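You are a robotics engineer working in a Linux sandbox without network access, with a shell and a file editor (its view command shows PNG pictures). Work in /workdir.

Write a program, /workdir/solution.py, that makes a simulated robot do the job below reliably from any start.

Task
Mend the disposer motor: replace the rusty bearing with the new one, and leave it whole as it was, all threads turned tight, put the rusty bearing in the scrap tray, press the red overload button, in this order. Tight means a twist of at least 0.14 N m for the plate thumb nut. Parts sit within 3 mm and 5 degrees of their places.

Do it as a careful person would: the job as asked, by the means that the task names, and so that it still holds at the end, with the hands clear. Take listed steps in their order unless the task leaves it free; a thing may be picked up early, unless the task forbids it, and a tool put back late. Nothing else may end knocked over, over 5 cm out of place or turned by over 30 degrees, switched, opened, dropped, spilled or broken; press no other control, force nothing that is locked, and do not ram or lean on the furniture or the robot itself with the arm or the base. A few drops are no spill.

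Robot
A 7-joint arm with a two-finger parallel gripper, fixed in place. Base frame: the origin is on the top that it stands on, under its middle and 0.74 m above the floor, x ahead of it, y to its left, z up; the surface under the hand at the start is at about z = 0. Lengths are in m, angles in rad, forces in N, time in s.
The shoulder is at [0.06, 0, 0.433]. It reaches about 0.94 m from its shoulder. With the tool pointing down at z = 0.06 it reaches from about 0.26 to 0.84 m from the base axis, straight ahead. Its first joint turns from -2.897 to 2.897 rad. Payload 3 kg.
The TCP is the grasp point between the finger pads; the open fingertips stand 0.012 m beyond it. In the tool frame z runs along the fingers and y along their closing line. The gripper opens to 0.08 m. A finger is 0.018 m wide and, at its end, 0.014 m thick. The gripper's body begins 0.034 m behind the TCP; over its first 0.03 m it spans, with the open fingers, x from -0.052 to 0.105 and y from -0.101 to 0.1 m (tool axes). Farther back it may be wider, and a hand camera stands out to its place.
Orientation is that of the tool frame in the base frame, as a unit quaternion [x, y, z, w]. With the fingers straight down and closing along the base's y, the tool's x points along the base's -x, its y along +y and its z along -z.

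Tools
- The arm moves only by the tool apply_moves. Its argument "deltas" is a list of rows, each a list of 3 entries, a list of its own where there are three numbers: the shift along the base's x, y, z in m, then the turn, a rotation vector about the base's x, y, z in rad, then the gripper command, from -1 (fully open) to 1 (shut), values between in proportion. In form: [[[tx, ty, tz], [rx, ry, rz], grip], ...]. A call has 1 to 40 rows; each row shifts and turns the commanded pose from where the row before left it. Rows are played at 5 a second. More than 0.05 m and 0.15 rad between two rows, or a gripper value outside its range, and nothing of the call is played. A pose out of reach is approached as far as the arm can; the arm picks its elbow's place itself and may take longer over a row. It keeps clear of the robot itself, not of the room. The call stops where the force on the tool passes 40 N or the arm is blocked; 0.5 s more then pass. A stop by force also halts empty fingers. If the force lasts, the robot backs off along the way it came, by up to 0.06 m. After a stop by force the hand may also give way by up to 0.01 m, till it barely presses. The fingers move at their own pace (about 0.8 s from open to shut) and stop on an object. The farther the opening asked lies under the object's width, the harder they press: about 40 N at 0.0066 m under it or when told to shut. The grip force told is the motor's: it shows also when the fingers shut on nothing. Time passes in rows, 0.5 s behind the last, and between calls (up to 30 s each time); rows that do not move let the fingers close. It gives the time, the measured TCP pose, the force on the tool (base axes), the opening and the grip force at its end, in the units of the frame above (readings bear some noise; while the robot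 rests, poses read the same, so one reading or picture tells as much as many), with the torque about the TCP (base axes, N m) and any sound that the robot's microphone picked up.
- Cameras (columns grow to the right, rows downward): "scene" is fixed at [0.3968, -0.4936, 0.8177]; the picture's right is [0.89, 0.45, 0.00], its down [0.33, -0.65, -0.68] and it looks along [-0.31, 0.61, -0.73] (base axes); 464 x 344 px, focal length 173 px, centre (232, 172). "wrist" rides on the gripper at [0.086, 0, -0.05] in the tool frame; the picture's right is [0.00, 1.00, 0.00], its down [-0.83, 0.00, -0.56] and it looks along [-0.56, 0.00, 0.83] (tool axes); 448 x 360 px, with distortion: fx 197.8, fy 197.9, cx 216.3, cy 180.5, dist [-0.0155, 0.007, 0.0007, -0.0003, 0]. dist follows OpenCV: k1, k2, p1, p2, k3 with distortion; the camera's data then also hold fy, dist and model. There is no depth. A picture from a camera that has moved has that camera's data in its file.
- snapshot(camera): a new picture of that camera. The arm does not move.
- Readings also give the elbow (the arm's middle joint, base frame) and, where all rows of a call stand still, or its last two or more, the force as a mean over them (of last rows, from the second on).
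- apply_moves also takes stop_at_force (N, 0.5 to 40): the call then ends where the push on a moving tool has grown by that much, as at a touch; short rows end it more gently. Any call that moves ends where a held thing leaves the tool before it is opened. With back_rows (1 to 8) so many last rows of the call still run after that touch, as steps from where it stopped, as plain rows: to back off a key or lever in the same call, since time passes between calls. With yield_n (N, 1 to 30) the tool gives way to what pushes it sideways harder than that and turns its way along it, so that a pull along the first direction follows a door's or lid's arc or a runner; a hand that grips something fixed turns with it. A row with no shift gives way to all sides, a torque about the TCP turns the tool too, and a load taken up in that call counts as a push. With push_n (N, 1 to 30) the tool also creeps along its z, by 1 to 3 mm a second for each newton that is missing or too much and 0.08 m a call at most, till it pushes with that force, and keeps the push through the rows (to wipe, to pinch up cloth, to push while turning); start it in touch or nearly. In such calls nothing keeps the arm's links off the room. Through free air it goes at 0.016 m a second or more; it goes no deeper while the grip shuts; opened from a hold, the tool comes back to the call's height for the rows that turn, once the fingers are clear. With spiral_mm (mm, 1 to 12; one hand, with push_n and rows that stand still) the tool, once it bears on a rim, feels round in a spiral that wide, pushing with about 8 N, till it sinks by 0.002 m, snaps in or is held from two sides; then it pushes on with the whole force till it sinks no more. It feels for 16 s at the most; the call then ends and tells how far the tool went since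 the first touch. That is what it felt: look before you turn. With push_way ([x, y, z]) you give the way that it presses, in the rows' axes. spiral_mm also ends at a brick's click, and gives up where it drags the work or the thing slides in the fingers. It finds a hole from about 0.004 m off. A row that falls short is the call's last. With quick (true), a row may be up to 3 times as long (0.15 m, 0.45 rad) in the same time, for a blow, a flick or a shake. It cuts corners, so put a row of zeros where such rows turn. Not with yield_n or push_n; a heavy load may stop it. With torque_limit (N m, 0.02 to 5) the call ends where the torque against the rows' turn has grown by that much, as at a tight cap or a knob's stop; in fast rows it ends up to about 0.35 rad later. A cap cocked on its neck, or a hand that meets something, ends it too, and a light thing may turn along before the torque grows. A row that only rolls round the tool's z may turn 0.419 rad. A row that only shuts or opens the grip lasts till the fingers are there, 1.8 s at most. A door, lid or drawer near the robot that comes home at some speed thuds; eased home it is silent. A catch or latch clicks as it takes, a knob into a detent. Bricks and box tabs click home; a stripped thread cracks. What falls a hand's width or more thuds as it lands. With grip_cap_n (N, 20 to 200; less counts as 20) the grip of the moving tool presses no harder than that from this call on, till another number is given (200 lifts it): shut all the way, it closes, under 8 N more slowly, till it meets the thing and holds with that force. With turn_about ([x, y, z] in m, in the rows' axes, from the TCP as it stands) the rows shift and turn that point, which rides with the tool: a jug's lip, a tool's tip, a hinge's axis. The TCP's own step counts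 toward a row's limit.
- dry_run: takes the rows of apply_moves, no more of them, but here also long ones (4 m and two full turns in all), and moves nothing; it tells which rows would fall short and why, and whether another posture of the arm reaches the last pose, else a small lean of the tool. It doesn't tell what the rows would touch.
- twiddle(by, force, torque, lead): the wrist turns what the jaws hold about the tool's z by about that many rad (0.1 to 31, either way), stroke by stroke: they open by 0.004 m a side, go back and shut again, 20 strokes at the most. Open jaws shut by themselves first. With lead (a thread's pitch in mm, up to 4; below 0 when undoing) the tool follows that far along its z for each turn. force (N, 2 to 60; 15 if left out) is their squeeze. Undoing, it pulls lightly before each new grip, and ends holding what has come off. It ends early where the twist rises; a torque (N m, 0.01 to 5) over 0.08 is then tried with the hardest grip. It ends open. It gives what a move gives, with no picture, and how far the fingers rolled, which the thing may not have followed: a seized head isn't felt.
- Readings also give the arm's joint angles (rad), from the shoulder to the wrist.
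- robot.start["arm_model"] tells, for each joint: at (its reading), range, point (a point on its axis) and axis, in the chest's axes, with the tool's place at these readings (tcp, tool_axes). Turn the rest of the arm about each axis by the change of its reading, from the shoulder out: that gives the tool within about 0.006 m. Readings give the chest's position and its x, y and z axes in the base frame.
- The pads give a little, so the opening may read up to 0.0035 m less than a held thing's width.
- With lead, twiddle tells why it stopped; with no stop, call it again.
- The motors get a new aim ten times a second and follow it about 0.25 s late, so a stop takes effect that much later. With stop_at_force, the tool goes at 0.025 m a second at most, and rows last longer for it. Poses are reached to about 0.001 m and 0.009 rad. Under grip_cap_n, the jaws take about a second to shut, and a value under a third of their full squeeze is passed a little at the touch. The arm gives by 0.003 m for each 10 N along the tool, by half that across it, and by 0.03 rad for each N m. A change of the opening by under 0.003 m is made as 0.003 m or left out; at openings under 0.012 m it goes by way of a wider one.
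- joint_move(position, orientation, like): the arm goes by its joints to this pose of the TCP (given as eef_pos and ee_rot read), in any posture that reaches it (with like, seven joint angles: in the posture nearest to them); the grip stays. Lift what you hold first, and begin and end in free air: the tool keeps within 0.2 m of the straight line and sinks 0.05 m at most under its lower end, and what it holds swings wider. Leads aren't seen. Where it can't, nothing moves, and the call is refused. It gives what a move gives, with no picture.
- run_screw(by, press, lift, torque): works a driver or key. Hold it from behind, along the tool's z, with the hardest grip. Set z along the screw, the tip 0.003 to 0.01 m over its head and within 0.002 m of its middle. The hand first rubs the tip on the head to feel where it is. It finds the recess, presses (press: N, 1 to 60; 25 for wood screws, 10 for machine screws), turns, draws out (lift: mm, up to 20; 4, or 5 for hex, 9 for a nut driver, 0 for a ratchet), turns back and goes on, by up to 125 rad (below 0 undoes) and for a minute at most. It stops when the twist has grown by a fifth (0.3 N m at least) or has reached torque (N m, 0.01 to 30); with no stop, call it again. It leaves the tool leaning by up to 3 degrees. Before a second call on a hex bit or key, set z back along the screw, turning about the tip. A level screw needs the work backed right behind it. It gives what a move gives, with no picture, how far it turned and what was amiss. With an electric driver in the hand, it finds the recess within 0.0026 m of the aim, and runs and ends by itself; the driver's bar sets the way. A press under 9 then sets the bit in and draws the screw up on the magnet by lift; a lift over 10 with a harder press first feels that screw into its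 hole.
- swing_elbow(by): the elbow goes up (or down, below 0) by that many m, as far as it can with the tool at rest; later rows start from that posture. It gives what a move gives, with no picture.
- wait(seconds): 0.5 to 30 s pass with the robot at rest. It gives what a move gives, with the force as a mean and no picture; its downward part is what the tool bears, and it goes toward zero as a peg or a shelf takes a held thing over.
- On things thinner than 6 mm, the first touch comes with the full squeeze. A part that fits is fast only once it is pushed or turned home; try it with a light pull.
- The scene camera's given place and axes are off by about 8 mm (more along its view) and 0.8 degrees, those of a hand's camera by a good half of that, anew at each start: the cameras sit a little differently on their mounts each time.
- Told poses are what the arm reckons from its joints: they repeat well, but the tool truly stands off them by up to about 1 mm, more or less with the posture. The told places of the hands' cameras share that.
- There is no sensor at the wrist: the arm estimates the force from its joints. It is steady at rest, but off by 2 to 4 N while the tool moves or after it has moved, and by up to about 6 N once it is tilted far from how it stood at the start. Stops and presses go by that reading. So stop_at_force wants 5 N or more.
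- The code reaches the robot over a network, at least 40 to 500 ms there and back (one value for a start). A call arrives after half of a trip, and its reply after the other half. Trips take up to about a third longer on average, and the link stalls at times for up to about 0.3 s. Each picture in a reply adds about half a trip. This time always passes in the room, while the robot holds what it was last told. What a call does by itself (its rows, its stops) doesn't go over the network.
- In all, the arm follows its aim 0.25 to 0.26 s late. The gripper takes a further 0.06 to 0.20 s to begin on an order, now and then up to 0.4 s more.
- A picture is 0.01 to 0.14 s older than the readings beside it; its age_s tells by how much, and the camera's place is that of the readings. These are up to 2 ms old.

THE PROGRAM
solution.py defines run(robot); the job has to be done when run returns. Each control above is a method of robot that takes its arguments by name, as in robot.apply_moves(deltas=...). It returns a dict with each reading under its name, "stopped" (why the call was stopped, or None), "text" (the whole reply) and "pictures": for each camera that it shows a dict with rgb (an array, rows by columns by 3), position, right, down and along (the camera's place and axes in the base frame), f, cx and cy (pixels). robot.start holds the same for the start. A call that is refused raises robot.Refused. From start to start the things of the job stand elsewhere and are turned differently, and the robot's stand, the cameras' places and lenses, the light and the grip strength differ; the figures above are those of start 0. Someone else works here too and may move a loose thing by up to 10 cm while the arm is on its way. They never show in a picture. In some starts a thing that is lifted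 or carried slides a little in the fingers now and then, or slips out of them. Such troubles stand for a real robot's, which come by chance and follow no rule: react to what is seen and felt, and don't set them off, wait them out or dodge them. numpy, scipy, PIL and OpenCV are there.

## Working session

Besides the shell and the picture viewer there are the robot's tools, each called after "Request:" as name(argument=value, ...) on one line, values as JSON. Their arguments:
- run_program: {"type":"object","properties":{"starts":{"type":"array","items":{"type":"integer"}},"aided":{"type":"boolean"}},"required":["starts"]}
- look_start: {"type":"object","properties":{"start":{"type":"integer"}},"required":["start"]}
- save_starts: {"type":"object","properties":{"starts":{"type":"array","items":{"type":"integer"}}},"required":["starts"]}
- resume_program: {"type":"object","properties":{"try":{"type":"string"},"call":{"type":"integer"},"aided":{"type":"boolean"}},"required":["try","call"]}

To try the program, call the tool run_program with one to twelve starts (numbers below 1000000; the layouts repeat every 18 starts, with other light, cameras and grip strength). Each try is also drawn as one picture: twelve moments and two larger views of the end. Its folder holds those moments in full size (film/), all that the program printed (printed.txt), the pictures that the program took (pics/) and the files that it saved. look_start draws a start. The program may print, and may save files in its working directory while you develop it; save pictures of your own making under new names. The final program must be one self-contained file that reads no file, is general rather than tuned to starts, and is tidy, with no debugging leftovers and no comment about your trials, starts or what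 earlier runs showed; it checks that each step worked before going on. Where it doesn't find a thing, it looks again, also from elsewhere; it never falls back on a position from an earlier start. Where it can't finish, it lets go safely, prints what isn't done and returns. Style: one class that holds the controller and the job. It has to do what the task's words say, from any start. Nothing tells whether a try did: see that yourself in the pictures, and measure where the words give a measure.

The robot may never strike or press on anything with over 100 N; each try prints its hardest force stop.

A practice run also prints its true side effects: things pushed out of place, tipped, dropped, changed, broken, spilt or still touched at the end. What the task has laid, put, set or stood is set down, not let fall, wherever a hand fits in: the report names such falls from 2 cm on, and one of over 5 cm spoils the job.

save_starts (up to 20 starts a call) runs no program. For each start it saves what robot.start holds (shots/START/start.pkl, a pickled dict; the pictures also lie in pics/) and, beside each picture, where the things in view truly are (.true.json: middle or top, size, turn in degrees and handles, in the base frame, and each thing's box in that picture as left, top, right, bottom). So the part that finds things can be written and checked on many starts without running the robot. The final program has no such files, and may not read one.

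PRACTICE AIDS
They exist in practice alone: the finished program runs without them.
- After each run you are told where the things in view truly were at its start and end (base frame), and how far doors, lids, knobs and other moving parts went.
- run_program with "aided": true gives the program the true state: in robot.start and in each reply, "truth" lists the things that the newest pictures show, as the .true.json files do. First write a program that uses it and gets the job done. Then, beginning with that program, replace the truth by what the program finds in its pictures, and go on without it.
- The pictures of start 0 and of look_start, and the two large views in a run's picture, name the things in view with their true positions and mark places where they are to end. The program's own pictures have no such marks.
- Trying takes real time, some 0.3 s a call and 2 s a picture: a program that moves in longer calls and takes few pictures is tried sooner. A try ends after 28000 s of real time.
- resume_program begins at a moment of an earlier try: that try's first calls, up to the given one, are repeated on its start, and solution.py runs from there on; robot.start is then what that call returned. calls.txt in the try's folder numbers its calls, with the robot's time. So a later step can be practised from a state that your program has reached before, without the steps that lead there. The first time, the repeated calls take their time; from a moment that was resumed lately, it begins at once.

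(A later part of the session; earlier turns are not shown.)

Request:
run_program(starts=[92,93,94,95,96,100,101,102,103,104,111,98], aided=true)

```text
start 92: the program ran to its end; ended at 1178 s after 522 calls; force stops 0; side effects: none; picture: runs/046_start92/film.png
truly, at the start (base frame, m): jammed disposer motor middle [0.272, 0.494, 0.083], turned 55.0 degrees; new bearing middle [0.057, 0.248, 0.01], turned 36.0 degrees; motor end plate middle [0.272, 0.494, 0.16], turned 55.0 degrees; plate thumb nut middle [0.232, 0.438, 0.16], turned 55.0 degrees; plate thumb nut middle [0.312, 0.55, 0.16], turned 55.0 degrees; jam scrap top [0.371, 0.698, 0.004], turned 66.0 degrees; red overload button middle [0.332, 0.488, 0.153], slid to -0.0 (shut 0.0, open 0.004)
truly, at the end (base frame, m): jammed disposer motor middle [0.272, 0.494, 0.083], turned 55.0 degrees; new bearing middle [0.033, 0.227, 0.01], turned -147.0 degrees; motor end plate middle [0.272, 0.494, 0.16], turned 55.0 degrees; jam scrap top [0.371, 0.698, 0.004], turned 66.0 degrees; spare bearing tray middle [0.057, 0.248, 0.006], turned 36.0 degrees; blue work t-shirt middle [-0.089, 0.586, 0.04], its own corners (two of the hem, then the upper outer ends) [[-0.013, 0.496, 0.002], [-0.11, 0.58, 0.002], [0.056, 0.588, 0.002], [-0.087, 0.484, 0.001]], the middle of its top edge [-0.166, 0.697, 0.005], 13% lying open
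truly, parts that move: red overload button slides from 0 (shut) to 4 (open) mm: -0 at the start, -0 to -0 on the way, -0 at the end
None
[(1, 52, 'ok'), (4, 1178, 'the new bearing could not be lifted')]

start 93: the program ran to its end; ended at 508 s after 309 calls; force stops 0; side effects: jam bearing is still touched; picture: runs/046_start93/film.png
truly, at the start (base frame, m): jammed disposer motor middle [0.48, 0.222, 0.083], turned -4.0 degrees; new bearing middle [0.219, 0.144, 0.01], turned 2.0 degrees; motor end plate middle [0.48, 0.222, 0.16], turned -4.0 degrees; plate thumb nut middle [0.411, 0.226, 0.16], turned -4.0 degrees; plate thumb nut middle [0.549, 0.217, 0.16], turned -4.0 degrees; jam scrap top [0.713, 0.228, 0.004], turned -20.0 degrees; red overload button middle [0.507, 0.168, 0.153], slid to -0.0 (shut 0.0, open 0.004)
truly, at the end (base frame, m): jammed disposer motor middle [0.48, 0.222, 0.083], turned -4.0 degrees; new bearing middle [0.308, 0.193, 0.204], turned -34.0 degrees; motor end plate middle [0.48, 0.222, 0.16], turned -4.0 degrees; plate thumb nut middle [0.411, 0.226, 0.16], turned -4.0 degrees; jam scrap top [0.713, 0.228, 0.004], turned -20.0 degrees; red overload button middle [0.507, 0.168, 0.153], slid to -0.0 (shut 0.0, open 0.004); spare bearing tray middle [0.219, 0.144, 0.006], turned 2.0 degrees; blue work t-shirt middle [0.352, 0.477, 0.04], its own corners (two of the hem, then the upper outer ends) [[0.342, 0.36, 0.002], [0.333, 0.488, 0.002], [0.456, 0.376, 0.002], [0.281, 0.404, 0.001]], the middle of its top edge [0.376, 0.611, 0.005], 13% lying open
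truly, parts that move: red overload button slides from 0 (shut) to 4 (open) mm: -0 at the start, -0 to -0 on the way, -0 at the end
None
[(1, 52, 'ok'), (1, 129, 'ok'), (2, 441, 'ok'), (1, 507, 'ok')]

start 94: the program ran to its end; ended at 949 s after 437 calls; force stops 0; side effects: none; picture: runs/046_start94/film.png
truly, at the start (base frame, m): jammed disposer motor middle [0.183, 0.42, 0.083], turned 59.0 degrees; new bearing middle [-0.057, 0.262, 0.01], turned 17.0 degrees; motor end plate middle [0.183, 0.42, 0.16], turned 59.0 degrees; plate thumb nut middle [0.148, 0.361, 0.16], turned 59.0 degrees; plate thumb nut middle [0.219, 0.479, 0.16], turned 59.0 degrees; jam scrap top [0.348, 0.56, 0.004], turned 64.0 degrees; red overload button middle [0.243, 0.419, 0.153], slid to -0.0 (shut 0.0, open 0.004)
truly, at the end (base frame, m): jammed disposer motor middle [0.183, 0.42, 0.083], turned 59.0 degrees; new bearing middle [-0.028, 0.238, 0.01], turned -20.0 degrees; motor end plate middle [0.183, 0.42, 0.16], turned 59.0 degrees; jam scrap top [0.348, 0.56, 0.004], turned 64.0 degrees; spare bearing tray middle [-0.057, 0.262, 0.006], turned 17.0 degrees; blue work t-shirt middle [-0.159, 0.515, 0.04], its own corners (two of the hem, then the upper outer ends) [[-0.084, 0.425, 0.002], [-0.18, 0.51, 0.002], [-0.015, 0.518, 0.002], [-0.158, 0.414, 0.001]], the middle of its top edge [-0.237, 0.626, 0.005], 13% lying open
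truly, parts that move: red overload button slides from 0 (shut) to 4 (open) mm: -0 at the start, -0 to -0 on the way, -0 at the end
None
[(1, 55, 'ok'), (3, 949, 'the new bearing could not be lifted')]

start 95: the program ran to its end; ended at 386 s after 746 calls; force stops 0; side effects: jam bearing is still touched; picture: runs/046_start95/film.png
truly, at the start (base frame, m): jammed disposer motor middle [0.251, 0.47, 0.083], turned 54.0 degrees; new bearing middle [0.061, 0.25, 0.01], turned 56.0 degrees; motor end plate middle [0.251, 0.47, 0.16], turned 54.0 degrees; plate thumb nut middle [0.211, 0.414, 0.16], turned 54.0 degrees; plate thumb nut middle [0.292, 0.526, 0.16], turned 54.0 degrees; jam scrap top [0.419, 0.623, 0.004], turned 36.0 degrees; red overload button middle [0.311, 0.464, 0.153], slid to -0.0 (shut 0.0, open 0.004)
truly, at the end (base frame, m): jammed disposer motor middle [0.251, 0.47, 0.083], turned 54.0 degrees; new bearing middle [0.411, 0.326, 0.207], turned 21.0 degrees; motor end plate middle [0.251, 0.47, 0.16], turned 54.0 degrees; plate thumb nut middle [0.211, 0.414, 0.16], turned 54.0 degrees; plate thumb nut middle [0.292, 0.526, 0.16], turned 54.0 degrees; jam scrap top [0.419, 0.623, 0.004], turned 36.0 degrees; scrap tray middle [0.419, 0.623, 0.011], turned 36.0 degrees; spare bearing tray middle [0.061, 0.25, 0.006], turned 56.0 degrees
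truly, parts that move: red overload button slides from 0 (shut) to 4 (open) mm: -0 at the start, -0 to -0 on the way, -0 at the end
None
[(1, 56, 'ok'), (1, 160, 'ok'), (2, 284, 'ok'), (1, 385, 'ok')]

start 96: the program ran to its end; ended at 523 s after 286 calls; force stops 0; side effects: none; picture: runs/046_start96/film.png
truly, at the start (base frame, m): jammed disposer motor middle [0.174, 0.466, 0.083], turned -14.0 degrees; new bearing middle [0.044, 0.246, 0.01], turned 24.0 degrees; motor end plate middle [0.174, 0.466, 0.16], turned -14.0 degrees; plate thumb nut middle [0.107, 0.482, 0.16], turned -14.0 degrees; plate thumb nut middle [0.242, 0.45, 0.16], turned -14.0 degrees; jam scrap top [0.364, 0.692, 0.004], turned 55.0 degrees; red overload button middle [0.191, 0.408, 0.153], slid to -0.0 (shut 0.0, open 0.004)
truly, at the end (base frame, m): jammed disposer motor middle [0.174, 0.466, 0.083], turned -14.0 degrees; new bearing middle [0.006, 0.229, 0.01], turned -29.0 degrees; motor end plate middle [0.174, 0.466, 0.16], turned -14.0 degrees; plate thumb nut middle [0.107, 0.482, 0.16], turned -14.0 degrees; plate thumb nut middle [0.242, 0.45, 0.16], turned -14.0 degrees; jam scrap top [0.364, 0.692, 0.004], turned 55.0 degrees; spare bearing tray middle [0.044, 0.246, 0.006], turned 24.0 degrees; blue work t-shirt middle [-0.089, 0.586, 0.04], its own corners (two of the hem, then the upper outer ends) [[-0.013, 0.496, 0.002], [-0.11, 0.58, 0.002], [0.056, 0.588, 0.002], [-0.087, 0.484, 0.001]], the middle of its top edge [-0.166, 0.697, 0.005], 13% lying open
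truly, parts that move: red overload button slides from 0 (shut) to 4 (open) mm: -0 at the start, -0 to -0 on the way, -0 at the end
None
[(1, 56, 'ok'), (3, 523, 'the new bearing could not be lifted')]

start 100: the program ran to its end; ended at 289 s after 196 calls; force stops 0; side effects: none; picture: runs/046_start100/film.png
truly, at the start (base frame, m): jammed disposer motor middle [0.399, 0.15, 0.083], turned -6.0 degrees; new bearing middle [0.203, 0.156, 0.01], turned -4.0 degrees; motor end plate middle [0.399, 0.15, 0.16], turned -6.0 degrees; plate thumb nut middle [0.467, 0.143, 0.16], turned -6.0 degrees; jam scrap top [0.629, 0.212, 0.004], turned -47.0 degrees; red overload button middle [0.423, 0.096, 0.153], slid to -0.0 (shut 0.0, open 0.004)
truly, at the end (base frame, m): jammed disposer motor middle [0.399, 0.15, 0.083], turned -6.0 degrees; new bearing middle [0.541, 0.006, 0.006], turned 171.0 degrees; motor end plate middle [0.399, 0.15, 0.16], turned -6.0 degrees; jam scrap top [0.629, 0.212, 0.004], turned -47.0 degrees; red overload button middle [0.423, 0.096, 0.153], slid to -0.0 (shut 0.0, open 0.004); scrap tray middle [0.629, 0.212, 0.011], turned -47.0 degrees; spare bearing tray middle [0.203, 0.156, 0.006], turned -4.0 degrees
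truly, parts that move: red overload button slides from 0 (shut) to 4 (open) mm: -0 at the start, -0 to -0 on the way, -0 at the end
None
EXC RuntimeError('the new bearing slipped out of the fingers')

start 101: the program ran to its end; ended at 1246 s after 514 calls; force stops 0; side effects: none; picture: runs/046_start101/film.png
truly, at the start (base frame, m): jammed disposer motor middle [0.276, 0.47, 0.083], turned 65.0 degrees; new bearing middle [-0.009, 0.279, 0.01], turned 51.0 degrees; motor end plate middle [0.276, 0.47, 0.16], turned 65.0 degrees; plate thumb nut middle [0.246, 0.408, 0.16], turned 65.0 degrees; plate thumb nut middle [0.306, 0.532, 0.16], turned 65.0 degrees; jam scrap top [0.432, 0.621, 0.004], turned 45.0 degrees
truly, at the end (base frame, m): jammed disposer motor middle [0.276, 0.47, 0.083], turned 65.0 degrees; new bearing middle [0.005, 0.251, 0.01], turned -133.0 degrees; motor end plate middle [0.276, 0.47, 0.16], turned 65.0 degrees; plate thumb nut middle [0.306, 0.532, 0.16], turned 65.0 degrees; jam scrap top [0.432, 0.621, 0.004], turned 45.0 degrees; blue work t-shirt middle [-0.089, 0.586, 0.04], its own corners (two of the hem, then the upper outer ends) [[-0.016, 0.492, 0.002], [-0.11, 0.58, 0.002], [0.056, 0.588, 0.002], [-0.087, 0.485, 0.001]], the middle of its top edge [-0.166, 0.697, 0.005], 13% lying open; spare bearing tray middle [-0.009, 0.279, 0.006], turned 51.0 degrees; disposer motor leaflet middle [0.158, 0.85, 0.133], turned 29.0 degrees
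truly, parts that move: red overload button slides from 0 (shut) to 4 (open) mm: -0 at the start, -0 to -0 on the way, -0 at the end
None
[(1, 65, 'ok'), (3, 1245, 'the new bearing could not be lifted')]

start 102: the program ran to its end; ended at 382 s after 314 calls; force stops 0; side effects: jam bearing is still touched; picture: runs/046_start102/film.png
truly, at the start (base frame, m): jammed disposer motor middle [0.493, 0.15, 0.083], turned -37.0 degrees; new bearing middle [0.204, 0.082, 0.01], turned -17.0 degrees; motor end plate middle [0.493, 0.15, 0.16], turned -37.0 degrees; plate thumb nut middle [0.438, 0.192, 0.16], turned -37.0 degrees; plate thumb nut middle [0.548, 0.109, 0.16], turned -37.0 degrees; jam scrap top [0.77, 0.131, 0.004], turned 36.0 degrees; red overload button middle [0.486, 0.091, 0.153], slid to -0.0 (shut 0.0, open 0.004)
truly, at the end (base frame, m): jammed disposer motor middle [0.493, 0.15, 0.083], turned -37.0 degrees; new bearing middle [0.509, -0.066, 0.208], turned -25.0 degrees; motor end plate middle [0.493, 0.15, 0.16], turned -37.0 degrees; plate thumb nut middle [0.438, 0.192, 0.16], turned -37.0 degrees; plate thumb nut middle [0.548, 0.109, 0.16], turned -37.0 degrees; red overload button middle [0.486, 0.091, 0.153], slid to -0.0 (shut 0.0, open 0.004); scrap tray middle [0.77, 0.131, 0.011], turned 36.0 degrees; spare bearing tray middle [0.204, 0.083, 0.006], turned -17.0 degrees
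truly, parts that move: red overload button slides from 0 (shut) to 4 (open) mm: -0 at the start, -0 to -0 on the way, -0 at the end
None
[(1, 198, 'ok'), (1, 269, 'ok'), (1, 326, 'ok'), (1, 381, 'ok')]

start 103: the program ran to its end; ended at 848 s after 517 calls; force stops 0; side effects: none; picture: runs/046_start103/film.png
truly, at the start (base frame, m): jammed disposer motor middle [0.407, 0.145, 0.083], turned 2.0 degrees; new bearing middle [0.198, 0.175, 0.01], turned 3.0 degrees; motor end plate middle [0.407, 0.145, 0.16], turned 2.0 degrees; plate thumb nut middle [0.338, 0.143, 0.16], turned 2.0 degrees; plate thumb nut middle [0.476, 0.148, 0.16], turned 2.0 degrees; jam scrap top [0.65, 0.169, 0.004], turned 8.0 degrees; red overload button middle [0.438, 0.095, 0.153], slid to -0.0 (shut 0.0, open 0.004); grinding chamber leaflet middle [0.465, 0.579, 0.813], turned 0.0 degrees
truly, at the end (base frame, m): jammed disposer motor middle [0.407, 0.145, 0.083], turned 2.0 degrees; new bearing middle [0.159, 0.183, 0.01], turned 162.0 degrees; motor end plate middle [0.407, 0.145, 0.16], turned 2.0 degrees; plate thumb nut middle [0.338, 0.143, 0.16], turned 2.0 degrees; plate thumb nut middle [0.476, 0.148, 0.16], turned 2.0 degrees; jam scrap top [0.65, 0.169, 0.004], turned 8.0 degrees; red overload button middle [0.438, 0.095, 0.153], slid to -0.0 (shut 0.0, open 0.004); scrap tray middle [0.65, 0.169, 0.011], turned 8.0 degrees; spare bearing tray middle [0.198, 0.175, 0.006], turned 3.0 degrees
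truly, parts that move: red overload button slides from 0 (shut) to 4 (open) mm: -0 at the start, -0 to -0 on the way, -0 at the end
None
[(1, 50, 'ok'), (3, 847, 'the new bearing was not found')]

start 104: the program ran to its end; ended at 97 s after 60 calls; force stops 0; side effects: none; picture: runs/046_start104/film.png
truly, at the start (base frame, m): jammed disposer motor middle [0.516, 0.197, 0.083], turned 19.0 degrees; new bearing middle [0.191, 0.181, 0.01], turned 28.0 degrees; motor end plate middle [0.516, 0.197, 0.16], turned 19.0 degrees; plate thumb nut middle [0.451, 0.174, 0.16], turned 19.0 degrees; plate thumb nut middle [0.581, 0.22, 0.16], turned 19.0 degrees; jam scrap top [0.774, 0.2, 0.004], turned -38.0 degrees; red overload button middle [0.562, 0.158, 0.153], slid to -0.0 (shut 0.0, open 0.004)
truly, at the end (base frame, m): jammed disposer motor middle [0.516, 0.197, 0.083], turned 19.0 degrees; new bearing middle [0.676, 0.055, 0.006], turned 27.0 degrees; motor end plate middle [0.516, 0.197, 0.16], turned 19.0 degrees; plate thumb nut middle [0.451, 0.174, 0.16], turned 19.0 degrees; scrap tray middle [0.774, 0.2, 0.011], turned -38.0 degrees; disposer motor leaflet middle [0.742, 0.468, 0.133], turned 1.0 degrees
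truly, parts that move: red overload button slides from 0 (shut) to 4 (open) mm: -0 at the start, -0 to -0 on the way, -0 at the end
None
EXC RuntimeError('the new bearing slipped out of the fingers')

start 111: the program ran to its end; ended at 1489 s after 814 calls; force stops 0; side effects: none; picture: runs/046_start111/film.png
truly, at the start (base frame, m): jammed disposer motor middle [0.48, 0.222, 0.083], turned -4.0 degrees; new bearing middle [0.219, 0.144, 0.01], turned 2.0 degrees; motor end plate middle [0.48, 0.222, 0.16], turned -4.0 degrees; plate thumb nut middle [0.549, 0.217, 0.16], turned -4.0 degrees; jam scrap top [0.713, 0.228, 0.004], turned -20.0 degrees; red overload button middle [0.507, 0.168, 0.153], slid to -0.0 (shut 0.0, open 0.004)
truly, at the end (base frame, m): jammed disposer motor middle [0.48, 0.222, 0.083], turned -4.0 degrees; new bearing middle [0.205, 0.17, 0.01], turned -34.0 degrees; motor end plate middle [0.48, 0.222, 0.16], turned -4.0 degrees; plate thumb nut middle [0.411, 0.226, 0.16], turned -4.0 degrees; jam scrap top [0.713, 0.228, 0.004], turned -20.0 degrees; red overload button middle [0.507, 0.168, 0.153], slid to -0.0 (shut 0.0, open 0.004); spare bearing tray middle [0.218, 0.142, 0.006], turned 1.0 degrees; blue work t-shirt middle [0.352, 0.477, 0.04], its own corners (two of the hem, then the upper outer ends) [[0.342, 0.36, 0.002], [0.333, 0.488, 0.002], [0.456, 0.376, 0.002], [0.281, 0.404, 0.001]], the middle of its top edge [0.376, 0.61, 0.005], 13% lying open
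truly, parts that move: red overload button slides from 0 (shut) to 4 (open) mm: -0 at the start, -0 to -0 on the way, -0 at the end
None
[(1, 65, 'ok'), (3, 212, 'ok'), (2, 309, 'ok'), (2, 1488, 'the new bearing was not found')]

start 98: the program ran to its end; ended at 303 s after 215 calls; force stops 0; side effects: jam bearing is still touched; picture: runs/046_start98/film.png
truly, at the start (base frame, m): jammed disposer motor middle [0.523, 0.099, 0.083], turned -55.0 degrees; new bearing middle [0.239, 0.109, 0.01], turned -17.0 degrees; motor end plate middle [0.523, 0.099, 0.16], turned -55.0 degrees; plate thumb nut middle [0.483, 0.155, 0.16], turned -55.0 degrees; plate thumb nut middle [0.563, 0.043, 0.16], turned -55.0 degrees; jam scrap top [0.753, 0.209, 0.004], turned 5.0 degrees; red overload button middle [0.498, 0.044, 0.153], slid to -0.0 (shut 0.0, open 0.004); grinding chamber leaflet middle [0.615, 0.528, 0.813], turned 0.0 degrees
truly, at the end (base frame, m): jammed disposer motor middle [0.523, 0.099, 0.083], turned -55.0 degrees; new bearing middle [0.335, 0.153, 0.205], turned 177.0 degrees; motor end plate middle [0.523, 0.099, 0.16], turned -55.0 degrees; jam scrap top [0.753, 0.209, 0.004], turned 5.0 degrees; spare bearing tray middle [0.24, 0.109, 0.006], turned -17.0 degrees; blue work t-shirt middle [0.402, 0.427, 0.04], its own corners (two of the hem, then the upper outer ends) [[0.392, 0.31, 0.002], [0.383, 0.438, 0.002], [0.506, 0.326, 0.002], [0.331, 0.354, 0.001]], the middle of its top edge [0.426, 0.56, 0.005], 13% lying open
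truly, parts that move: red overload button slides from 0 (shut) to 4 (open) mm: -0 at the start, -0 to -0 on the way, -0 at the end
None
[(1, 51, 'ok'), (2, 131, 'ok'), (2, 221, 'ok'), (2, 302, 'ok')]
```

```bash
cd /workdir && ls runs | tail -15 && wc -l src/*.py && cat ev.sh && cat build.sh
```

```text
043_start103
044_start111
045_start103
046_start100
046_start101
046_start102
046_start103
046_start104
046_start111
046_start92
046_start93
046_start94
046_start95
046_start96
046_start98
  134 src/00_head.py
  304 src/10_motion.py
  201 src/20_vision.py
  326 src/30_find.py
  164 src/35_lost.py
  186 src/40_hold.py
  232 src/45_rescue.py
  235 src/50_job.py
 1782 total
#!/bin/bash
# ev.sh run : the recovery events
grep -E "R drop|< locate|< agreed|> rescue|!! (take_off|put_on|rescue|search|scrap|press|survey|lay_flat)|> lay_flat|> doubt|Traceback|Error:|passed its limit" /workdir/runs/$1/log.txt | grep -v "slipped out" | grep -v "agreed_sighting (0," | sed -E -e 's/^ *//' -e 's/> rescue.*/RESC/' -e 's/.*passed its limit at ([0-9]+).*/FORCE\1/' -e 's/< agreed_sighting \(([0-9.]{1,4}).*/A\1/' -e 's/< locate \(([0-9.]{4})[0-9]*,\[([-0-9.]+) ([-0-9.]+) ([-0-9.]{5})[0-9]*\],\[[-0-9.]+ [-0-9.]+ ([0-9.]{4})[0-9]*\]\)/L\1,z\4,a\5/' -e 's/RuntimeError//' -e 's/> lay_flat/LAY/' -e 's/R drop/\n  drop/' | tr '\n' ' ' | sed 's/   drop/\n drop/g' | cut -c1-${2:-400}; echo
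#!/bin/bash
# build.sh [dev|final] [extra file]
cd /workdir
if [ "$1" = final ]; then cat src/*.py > solution.py; else cat src/*.py tracer.py $2 > solution.py; fi
python3 -m py_compile solution.py && wc -l solution.py
```

```bash
cd /workdir && cat src/45_rescue.py
```

```text
    # ------------------------------------------------------------------ getting a lost part back

    def look_for(self, item, place, height):
        """The score, centre and axis of the likeliest pose of a part in three views from over the place."""
        angle = self.polar(self.motor)[1]
        if self.head_room(place) < 0.12 and np.linalg.norm(place - self.motor[:2]) > MOTOR_RADIUS:
            height = HIGH
        views = [self.look_down(place + 0.05 * self.heading(angle + k * np.pi / 1.5), height) for k in (1, 0, 2)]
        for colour in TRAY_RIMS:
            self.find_tray(views, colour, place, 0.15)
        votes, pose = self.agreed_sighting(views, item["name"], place, 0.25)
        votes *= MISS_TRUST ** len(self.missed_yaws(dict(item, pose=pose))) * (self.relief(pose, 0.006) == 0)
        flat = (0.3 * votes, np.r_[pose[:2], PARTS[item["name"]]["height"] / 2], np.array([0.0, 0.0, 1.0]))
        if flat[0] >= SURE:
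            return flat
        return max(flat, self.locate(views, item, place, 0.17), key=lambda result: result[0])

    def search(self, item):
        """Looks for a part on the motor and all round it, nearest to where it was first; returns centre and axis."""
        last, middle = item["pose"][:2], self.motor[:2]
        bearing = np.arctan2(*(last - middle)[::-1])
        places = [middle] + [middle + 0.19 * self.heading(bearing + k * np.pi / 3) for k in range(6)]
        places += [last] * int(np.linalg.norm(last - middle) > 0.24)
        self.jaws(0.08)
        found = []
        for place in sorted(places, key=lambda place: np.linalg.norm(place - last)):
            found.append(self.look_for(item, place, TRANSIT if place is middle else 0.25))
            if found[-1][0] >= SURE:
                break
        else:
            likeliest = sorted(found, key=lambda result: -result[0])[:2]
            found += [self.look_for(item, centre[:2], TRANSIT) for _, centre, _ in likeliest]
        score, centre, axis = max(found, key=lambda result: result[0])
        if score < 0.6 * SURE:
            raise RuntimeError(f"the {item['name']} was not found")
        item["pose"] = np.r_[centre[:2], centre[2] - PARTS[item["name"]]["height"] / 2, 0, 0, 0]
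        return centre, axis

    def fingertip_heights(self, places, frame, span, gap, over_motor):
        """How low the fingertips get at each place, as they close from the gap to the span."""
        across = np.linspace(span / 2, gap / 2 + FINGER_THICKNESS, 7)
        swept = np.stack(np.meshgrid(np.linspace(-1, 1, 7) * FINGER_HALF_WIDTH, np.r_[across, -across]), -1)
        points = places[:, None] + swept.reshape(-1, 2) @ frame
        past_wall = over_motor & (np.linalg.norm(points - self.motor[:2], axis=-1) > MOTOR_RADIUS)
        return np.maximum(self.relief(points, 0.0005), past_wall * SEATS["plate"][2]).max(1) + 0.0005

    def rescue_grips(self, item, centre, axis):
        """Ways to get the fingers round a part that lies askew: their merit, fingertip place, yaw and gap."""
        radius, half = PARTS[item["name"]]["width"] / 2, PARTS[item["name"]]["height"] / 2
        palm = np.stack(np.meshgrid(np.linspace(-0.022, 0.022, 12), np.linspace(-0.1, 0.1, 51)), -1).reshape(-1, 2)
        shifts = np.linspace(-1, 1, 19) * (FINGER_HALF_WIDTH + 0.25 * radius)
        outward = np.arctan2(*(centre - self.motor[:3])[1::-1])
        over_motor = centre[2] > 0.1
        for yaw in self.wrist_yaws(centre, outward + np.arange(64) * np.pi / 32):
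            frame = np.array([self.heading(yaw), self.heading(yaw + np.pi / 2)])
            facing = abs(frame[1] @ axis[:2])
            span = 2 * (radius * np.sqrt(1 - facing ** 2) + half * facing)
            highest = centre[2] + (0.6 * radius if facing > 0.9 else half * axis[2] * (facing < 0.4))
            doubt = (0.012 * facing * np.sqrt(1 - facing ** 2) + 0.001 * facing
                     + 0.004 * sum(abs(np.sin(yaw - other)) < 0.4 for other in self.missed_yaws(item)))
            places = centre[:2] + shifts[:, None] * frame[0]
            lowest = np.full(len(places), centre[2] - 0.006)
            if over_motor:
                lowest = np.maximum(lowest, self.relief(places[:, None] + palm @ frame, 0).max(1) - PALM_HEIGHT)
            for spare in (0.004, 0.006, 0.009, SPARE_GAP):
                tips = np.maximum(lowest, self.fingertip_heights(places, frame, span, span + spare, over_motor))
                merits = (np.minimum(highest - tips, 0.006) + 2 * np.minimum(highest - tips, 0)
                          + 0.2 * spare - 35 * shifts ** 2 - doubt)
                best = merits.argmax()
                tip = max(lowest[best], tips[best] - 0.005 * over_motor)
                yield merits[best], np.r_[places[best], tip], yaw, span + spare

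    def plate_ways(self, centre, axis):
        """Ways to the boss of the plate as it leans on something, the roomiest first."""
        plate = PARTS["plate"]
        tilt, azimuth = np.arccos(axis[2]), np.arctan2(axis[1], axis[0])
        grip = centre + (plate["grasp"] - plate["height"] / 2 + 0.001) * axis
        stances = [np.r_[grip, self.easy_yaw(centre, [azimuth + turn]), lean]
                   for turn, lean in ((0, tilt), (np.pi, -tilt))]
        return [(stance + np.r_[0.055 * axis, 0, 0], stance, plate["width"] + SPARE_GAP)
                for stance in sorted(stances, key=lambda stance: -self.clearance(stance, 0))
                if self.clearance(stance, 0) > -0.003]

    def rescue_ways(self, item, centre, axis):
        """The best few unlike ways to a part that lies askew: where to start, where to grip, and the gap."""
        if item["name"] == "plate" and axis[2] < np.cos(0.3):
            return self.plate_ways(centre, axis)
        over_motor = centre[2] > 0.1
        grips = list(self.rescue_grips(item, centre, axis))
        leans = (0.0,) if over_motor else LEANS + STEEP_LEANS
        lift = (0, 0, PARTS[item["name"]]["grasp"] - FINGERTIP)
        ways = []
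        for (merit, tip, yaw, gap), lean in sorted(((grip, lean) for grip in grips for lean in leans),
                                                   key=lambda pair: 0.003 * abs(pair[1]) - pair[0][0]):
            if merit < -0.03 or len(ways) > 11:
                break
            if all(abs(yaw - way[1][3]) > 0.25 or lean != way[1][4] for way in ways):
                stance = self.grasping(item["name"], tip - lift, yaw, lean)
                start = stance - np.r_[self.attitude(yaw, lean).apply([0, 0, 0.045]), 0, 0]
                start[2] = max(start[2], (TRANSIT - 0.01) * over_motor)
                wrist = self.wrist(start)
                if lean and self.polar(wrist)[0] > NEAREST and self.head_room(wrist) < min(self.head_room(tip), 0.04):
                    continue
                if over_motor or self.clearance(stance, 0) > 0.003 and self.clearance(start) > MARGIN:
                    ways.append((start, stance, gap))
        return ways

    def rescue(self, item, centre, axis):
        """Takes up a part that lies askew or in a tight place."""
        ways = self.rescue_ways(item, centre, axis)
        self.jaws(PARTS[item["name"]]["width"] + SPARE_GAP)
        reached = self.go_down([way[0] for way in ways], 0, stop_at_force=15)
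        start, stance, gap = next(way for way in ways if way[0] is reached)
        self.jaws(gap)
        if axis[2] > np.cos(0.2):
            for _, pose in self.sightings(self.look(), PARTS[item["name"]], centre, 0.008, item["pose"][2])[:1]:
                start, stance = (goal + np.r_[(pose[:3] - centre)[:2], 0, 0, 0] for goal in (start, stance))
                self.go(start)
        self.settle()
        self.glide(stance, step=0.003, stop_at_force=8)
        self.jaws(0)
        width = self.state["finger_gap"]
        if width < 0.007 or not self.glide(start, step=0.004, stop_at_force=15):
            self.jaws(min(gap, width + 0.02))
            self.go(start)
            raise RuntimeError(f"the {item['name']} could not be lifted")
        self.lying = [other for other in self.lying if other is not item]
        self.held, self.askew = item["name"], self.tool.inv().apply(axis)
        self.rise()

    def lay_flat(self):
        """Lets a rescued part down onto the bench, leaning so that it comes to lie on its face."""
        name = self.held
        lean = max(np.linspace(-0.4, 0.7, 12),
                   key=lambda lean: abs(self.attitude(0, lean).apply(self.askew)[2]) - 0.01 * abs(lean))
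        height = 0.03 + PARTS[name]["circles"][0][3] * np.hypot(*self.attitude(0, lean).apply(self.askew)[:2])
        self.glide(np.r_[self.aim[:4], lean])
        self.go_down((stance for spot in self.free_spots(name) for stance in self.roomiest(
            name, [np.r_[spot, height, yaw, lean] for yaw in self.wrist_yaws(spot)])), 0.01)
        self.touch(0.0)
        self.jaws(self.state["finger_gap"] + SPARE_GAP)
        self.note_lying(name, np.r_[self.tcp, 0, 0, 0], lost=True)
        self.rise()

    def rolled(self, stance, place):
        """The stance that holds a nut, gripped at the place, a little over it with the hand leant the other way."""
        centre = place + (0, 0, NUT["height"] / 2)
        offset = self.attitude(*stance[3:]).inv().apply(centre - stance[:3])
        turn = self.attitude(stance[3], ROLLING_LEANS[1])
        return np.r_[centre + (0, 0, 0.004) - turn.apply(offset), stance[3], ROLLING_LEANS[1]]

    def rolling_grasps(self, name, place, item=None):
        """Stances to take a nut at the place, from which the arm has room to lean right over to its other side."""
        def free(stance):
            turn = self.attitude(*stance[3:])
            points, back = turn.apply(self.hand) + stance[:3], stance[:3] - turn.apply([0, 0, WRIST_BACK])
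            return (self.clearance(stance) > MARGIN and (points[:, 2] > self.relief(points, 0.01) + 0.004).all()
                    and np.linalg.norm(back[:2] - self.motor[:2]) > ROLLING_ROOM
                    and (stance[4] < 0 or self.head_room(back) > 0.12))

        azimuth = self.polar(place)[1]
        for turn in np.copysign((0.9, 0.7, 1.1, 0.5), self.polar(self.motor)[1] - azimuth):
            stance = self.grasping(name, place, azimuth + turn, ROLLING_LEANS[0])
            path = [stance, self.rolled(stance, place)]
            if (all(map(free, path)) and self.roomiest(name, [stance], item)
                    and self.reachable(self.route(stance) + path[1:])):
                yield stance

    def rolling_places(self):
        """Free places on the bench where the held nut can be rolled over, far from the motor and from walls."""
        points = self.bench["points"]
        reach, away = (np.linalg.norm(points - centre, axis=1) for centre in (SHOULDER, self.motor[:2]))
        room = np.minimum(self.bench["room"], self.bench["inside"] - 0.005)
        for item in self.lying:
            radius = PARTS[item["name"]]["circles"][0][3]
            room = np.minimum(room, np.linalg.norm(points - item["pose"][:2], axis=1) - radius)
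        merit = (np.minimum(away, 0.33) + np.minimum(self.bench["elbow room"], 0.3)
                 + 2 * np.minimum(room, 0.06) - 0.2 * np.abs(reach - 0.62))
        usable = (room > 0.03) & (reach > 0.4) & (reach < 0.675) & (away > ROLLING_ROOM) & (away < 0.42)
        tried = []
        for spot in points[usable][np.argsort(-merit[usable])]:
            if len(tried) < 8 and all(np.linalg.norm(spot - other) > 0.03 for other in tried):
                tried.append(spot)
                if next(self.rolling_grasps(self.held, np.r_[spot, 0.0]), None) is not None:
                    yield np.r_[spot, 0.0]

    def turn_over(self, item):
        """Rolls a nut that lies upside down onto its side, and with a second grip on to its other face."""
        name, place, lift = item["name"], item["pose"][:3], np.array([0, 0, 0.01, 0, 0])
        stance = self.go_down(self.rolling_grasps(name, place, item), 0.02)
        for raised in (0, (NUT["width"] - NUT["height"]) / 2):
            self.touch(stance[2] + raised, 8)
            self.jaws(0)
            if not self.gripping(name):
                raise RuntimeError(f"the {name} could not be turned over")
            self.go(self.aim + lift, self.rolled(stance, place) + lift, step=0.005)
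            self.touch(0.0)
            self.jaws(NUT["width"] + 0.008)
            self.go(self.aim + 0.4 * lift, stance + lift)
        self.rise()

    def lies_free(self, item):
        """Whether a part lies on the bench, clear of the motor and the other parts, and was not missed there."""
        place, radius = item["pose"][:3], PARTS[item["name"]]["circles"][0][3]
        crowded = any(np.linalg.norm((other - place)[:2]) < radius + PARTS[name]["circles"][0][3] + 0.004
                      for name, other in self.known_parts())
        return (place[2] < 0.009 and np.linalg.norm((self.motor[:3] - place)[:2]) > 0.15 + 0.4 * radius
                and not crowded and not self.missed_yaws(item))

    def recover(self):
        """Brings the hand up, and sees to it that a lost part lies flat on the bench at a known place."""
        if self.gap == 0 and not self.held:
            self.jaws(self.state["finger_gap"] + SPARE_GAP)
        self.rise()
        for _ in range(5):
            self.straighten()
            if self.held and self.askew is not None:
                self.lay_flat()
            item = next((item for item in self.lying[::-1] if item["lost"]), None)
            if not item:
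                return
            if self.held:
                self.lay_aside()
            centre, axis = self.search(item)
            if axis[2] > np.cos(0.35) and self.lies_free(item):
                item["pose"][2], item["lost"] = 0.0, False
                continue
            if 0.1 < centre[2] < SEATS["bearing"][2] and axis[2] > np.cos(0.6):
                self.take_off("bearing")
            self.try_for(item, self.rescue, centre, axis)
        raise RuntimeError("a part does not come to lie flat")
```

```bash
cd /workdir && for s in 92 94 96 101 103 111; do echo "== $s"; ./ev.sh 046_start$s 900; done; cat e13.py
```

```text
== 92
A0.57 
 drop [-0.02723262  0.00136343] [0.03245031 0.23105162] 0.02 0.4 True A2.00 A2.03 L0.31,z0.011,a0.93 A2.08 L0.46,z0.008,a0.99 L0.13,z0.158,a0.00 L0.27,z0.005,a0.99 L0.11,z0.165,a0.10 L0.04,z0.016,a0.16 L0.17,z0.018,a0.01 L0.14,z0.169,a0.08 A1.98 L0.32,z0.010,a0.92 A1.99 L0.32,z0.009,a0.92 RESC !! rescue ('the new bearing could not be lifted') A1.98 L0.31,z0.010,a0.92 A2.03 L0.39,z0.008,a0.99 L0.13,z0.156,a0.01 L0.27,z0.004,a0.99 L0.12,z0.164,a0.12 L0.06,z0.015,a0.10 L0.23,z0.018,a0.01 L0.12,z0.174,a0.11 A2.04 L0.31,z0.010,a0.91 A2.03 L0.31,z0.010,a0.92 RESC !! rescue ('the new bearing could not be lifted') A1.99 L0.31,z0.010,a0.92 A2.12 L0.32,z0.009,a0.98 L0.13,z0.146,a0.48 L0.28,z0.019,a0.48 L0.12,z0.169,a0.15 L0.06,z0.018,a0.12 L0.21,z0.017,a0.02 L0.14,z0.170,a0.12 A2 L0.31,z0.010,a0.91 A1.92 L0.28,z0.009,a0.93 RESC !! rescue ('the new bearing could not be lifted') A1.92 L0.31,z0.009,a

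== 94
A1.92 
 drop [0.02388108 0.02596694] [-0.02703942  0.24146836] 0.02 0.4 True A2.77 A2.57 RESC !! rescue ('the new bearing could not be lifted') A2.65 RESC !! rescue ('the new bearing could not be lifted') A2.62 L0.33,z0.012,a0.97 A2.61 L0.30,z0.006,a0.99 A2.70 L0.23,z0.013,a0.91 A2.33 L0.14,z0.170,a0.14 L0.14,z0.186,a0.23 L0.04,z0.019,a0.13 L0.18,z0.184,a0.50 L0.22,z0.177,a0.59 A2.64 L0.32,z0.009,a0.94 A2.64 L0.30,z0.010,a0.95 RESC !! rescue ('the new bearing could not be lifted') A2.53 L0.33,z0.007,a0.97 A2.58 L0.31,z0.006,a0.98 A2.76 L0.23,z0.015,a0.86 A2.26 L0.13,z0.153,a0.12 L0.13,z0.188,a0.19 L0.15,z0.185,a0.61 L0.19,z0.182,a0.49 L0.18,z0.178,a0.56 A2.63 L0.30,z0.007,a0.98 A2.53 L0.31,z0.008,a0.95 A2.58 L0.28,z0.011,a0.91 A2.47 L0.29,z0.008,a0.95 L0.25,z0.017,a0.45 L0.13,z0.187,a0.21 L0.14,z0.027,a0.46 L0.27,z0.034,a0.05 L0.19,z0.182,a0.64 A2.62 L0.28,z0.010,a0.93 A2.60 L0.30,z0.009,a0.93 

== 96
A2.15 
 drop [-0.02731141 -0.01143277] [0.01326541 0.2450989 ] 0.02 0.4 True A2.82 A2.81 RESC !! rescue ('the new bearing could not be lifted') A2.89 RESC !! rescue ('the new bearing could not be lifted') A2.74 L0.36,z0.007,a0.97 A2.76 L0.34,z0.010,a0.93 A2.71 L0.07,z0.010,a0.92 A2.70 L0.28,z0.020,a0.94 L0.24,z0.011,a0.95 L0.17,z0.027,a0.10 L0.36,z0.015,a0.02 L0.20,z0.035,a0.17 A2.75 L0.36,z0.007,a0.98 A2.73 L0.37,z0.007,a0.98 RESC !! rescue ('the new bearing could not be lifted') A2.82 A2.77 RESC !! rescue ('the new bearing could not be lifted') A2.76 RESC !! rescue ('the new bearing could not be lifted') 

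== 101
A0.72 
 drop [-0.00595677  0.02549837] [0.00579538 0.25374389] 0.02 0.4 True A1.83 A1.78 L0.33,z0.008,a0.95 A1.6 L0.34,z0.009,a0.99 L0.10,z0.173,a0.00 L0.31,z0.015,a0.05 L0.09,z0.164,a0.24 L0.03,z0.016,a0.29 L0.24,z0.020,a0.12 L0.18,z0.177,a0.13 A1.77 L0.34,z0.009,a0.95 A1.63 L0.34,z0.010,a0.95 RESC !! rescue ('the new bearing could not be lifted') A1.49 L0.33,z0.008,a0.95 A1.43 L0.31,z0.007,a0.98 L0.16,z0.173,a0.40 L0.28,z0.004,a0.99 L0.04,z0.178,a0.37 L0.04,z0.016,a0.40 L0.24,z0.028,a0.54 L0.20,z0.176,a0.01 A1.57 L0.31,z0.007,a0.98 A1.53 L0.31,z0.007,a0.98 A1.58 L0.29,z0.008,a0.96 A1.50 L0.27,z0.010,a0.92 L0.22,z0.169,a0.22 L0.27,z0.005,a0.99 L0.05,z0.180,a0.39 L0.04,z0.016,a0.29 L0.22,z0.020,a0.09 L0.21,z0.176,a0.25 A1.65 L0.29,z0.009,a0.94 A1.56 L0.28,z0.009,a0.96 RESC !! rescue ('the new bearing could not be lifted') A1.57 L0.28,z0.011,a0.97 A1.47 L0.28,z0.011,a0.92 L0.29,z0.006,a0.99 L0.2

== 103
A2.65 
 drop [-0.03448686 -0.00865365] [0.16289033 0.18311806] 0.02 0.4 True A2.92 A2.35 RESC !! rescue ('the new bearing could not be lifted') A2.46 L0.33,z0.010,a0.92 A2.83 RESC !! rescue ('the new bearing could not be lifted') A2.35 L0.33,z0.012,a0.90 A2.86 L0.32,z0.008,a0.94 A2.74 L0.28,z0.008,a0.97 A2.83 L0.29,z0.008,a0.96 A1.31 L0.22,z0.176,a0.33 L0.24,z0.166,a0.68 L0.21,z0.153,a0.57 L0.13,z0.038,a0.51 A2.34 L0.34,z0.011,a0.90 A2.34 L0.33,z0.011,a0.89 RESC !! rescue ('the new bearing could not be lifted') A2.49 L0.34,z0.011,a0.92 A2.85 L0.32,z0.008,a0.96 A2.65 L0.30,z0.009,a0.95 A2.56 L0.27,z0.006,a0.98 A2.08 L0.20,z0.177,a0.35 L0.24,z0.167,a0.62 L0.25,z0.019,a0.12 L0.10,z0.033,a0.49 A2.51 L0.33,z0.011,a0.92 A2.89 L0.30,z0.007,a0.99 RESC !! rescue ('the hand finds no way down to the place') A2.54 L0.33,z0.009,a0.93 A2.83 L0.33,z0.008,a0.95 A2.73 L0.27,z0.004,a0.99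 A2.67 L0.30,z0.013,a0.96

== 111
A1.61 
 drop [-0.02586381  0.02025067] [0.19089806 0.1236828 ] 0.02 0.4 True A2.37 A2.38 RESC !! rescue ('the new bearing could not be lifted') A2.21 
 drop [0.02425099 0.02499807] [0.241128  0.1203686] 0.02 0.25 True A2.28 
 drop [-0.01009136 -0.02551262] [0.20535708 0.16987787] 0.02 -0.25 True A2.25 RESC !! rescue ('the new bearing could not be lifted') A2.13 L0.33,z0.007,a0.96 A2.18 L0.31,z0.009,a0.93 A2.33 L0.27,z0.008,a0.96 A1.64 L0.08,z0.009,a0.97 L0.23,z0.009,a0.98 L0.03,z0.034,a0.61 L0.28,z0.009,a0.97 L0.25,z0.017,a0.33 A2.07 L0.34,z0.008,a0.97 A2.15 L0.34,z0.009,a0.96 RESC !! rescue ('the new bearing could not be lifted') A2.24 L0.33,z0.011,a0.91 A2.16 L0.30,z0.010,a0.94 A1.43 L0.09,z0.016,a0.31 A2.45 L0.26,z0.008,a0.95 L0.13,z0.164,a0.24 L0.03,z0.026,a0.71 L0.27,z0.007,a0.97 L0.25,z0.032,a0.02 A2.20 L0.33,z0.008,a0.96 A2.27 L0.34,z0.008,a0.96 RESC !! rescue ('the new bearing could not be lifted') A2.23 L0.32,z0.010,a0.97 A2.18 L0.29,z0.009,a0.93 A2.49 L0.26,z0.009,a0.95 A1.52 L0.09,z0.016,a0.32 L0.13,z0.165,a0.20 L0.03,z0.022,a0.75 L0.27,z0.016,a0.19 L0.25,z0.033,a0.03 A2.14 L0.33,z0.007,a0.98 A2.2



def experiment(M):
    rng = np.random.default_rng(int(abs(M.tcp[0] * 1e4 + M.tcp[1] * 1e5)))
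    print(M.attempt(M.survey))
    item = M.lying[0]; centre = item["pose"][:2].copy()
    views = [M.look_down(centre, 0.3)]
    M.find_tray(views, "blue", centre, 0.1)
    sides = M.trays["blue"]["sides"]; sides = M.unit(sides[np.argsort(-np.linalg.norm(sides, axis=1))])
    M.trays.pop("blue")
    def fetch():
        M.pick("new bearing")
    out = []
    for k in range(4):
        n = [0]
        def step():
            n[0] += 1; fetch()
        tr = M.attempt(step)
        _say("R result", k, tr, n[0], M.state["clock"]); out.append((n[0], int(M.state["clock"]), str(tr)[:40] if tr else "ok"))
        if tr or k == 3: break
        M.lay_aside(); M.pick("new bearing")
        for _ in range(50):
            off = rng.uniform(-1, 1, 2) * (0.036, 0.028)
            target = centre + off @ sides
            if np.abs(off / (0.036, 0.028)).max() > 0.6 and (k == 2 or M.polar(target)[0] < M.polar(centre)[0] + 0.005): break
        done = False
        for z in (0.02, 0.04, 0.07):
            for lean in (0, 0.25, -0.25, 0.4, 0.55):
                st = [np.r_[np.r_[target, z] - M.attitude(y, lean).apply(M.hold[0]), y, lean] for y in M.wrist_yaws(target, np.arange(0, 6.28, 0.3))]
                st = sorted([s for s in st if M.clearance(s) > 0.01 and not M.cramped([s, s])], key=lambda s: -M.clearance(s))[:2]
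                try:
                    M.go_down(st, 0); done = True; break
                except RuntimeError: pass
            if done: break
        _say("R drop", off, target, z, lean, done)
        if not done: M.lay_aside(); continue
        M.jaws(0.042); M.rise(); M.straighten()
        M.note_lying("new bearing", np.r_[centre, 0.004, 0, 0, 0])
        M.travel(np.r_[M.motor[:2], 0.23, M.polar(M.motor)[1] + 0.8, 0])
    print(out)
```

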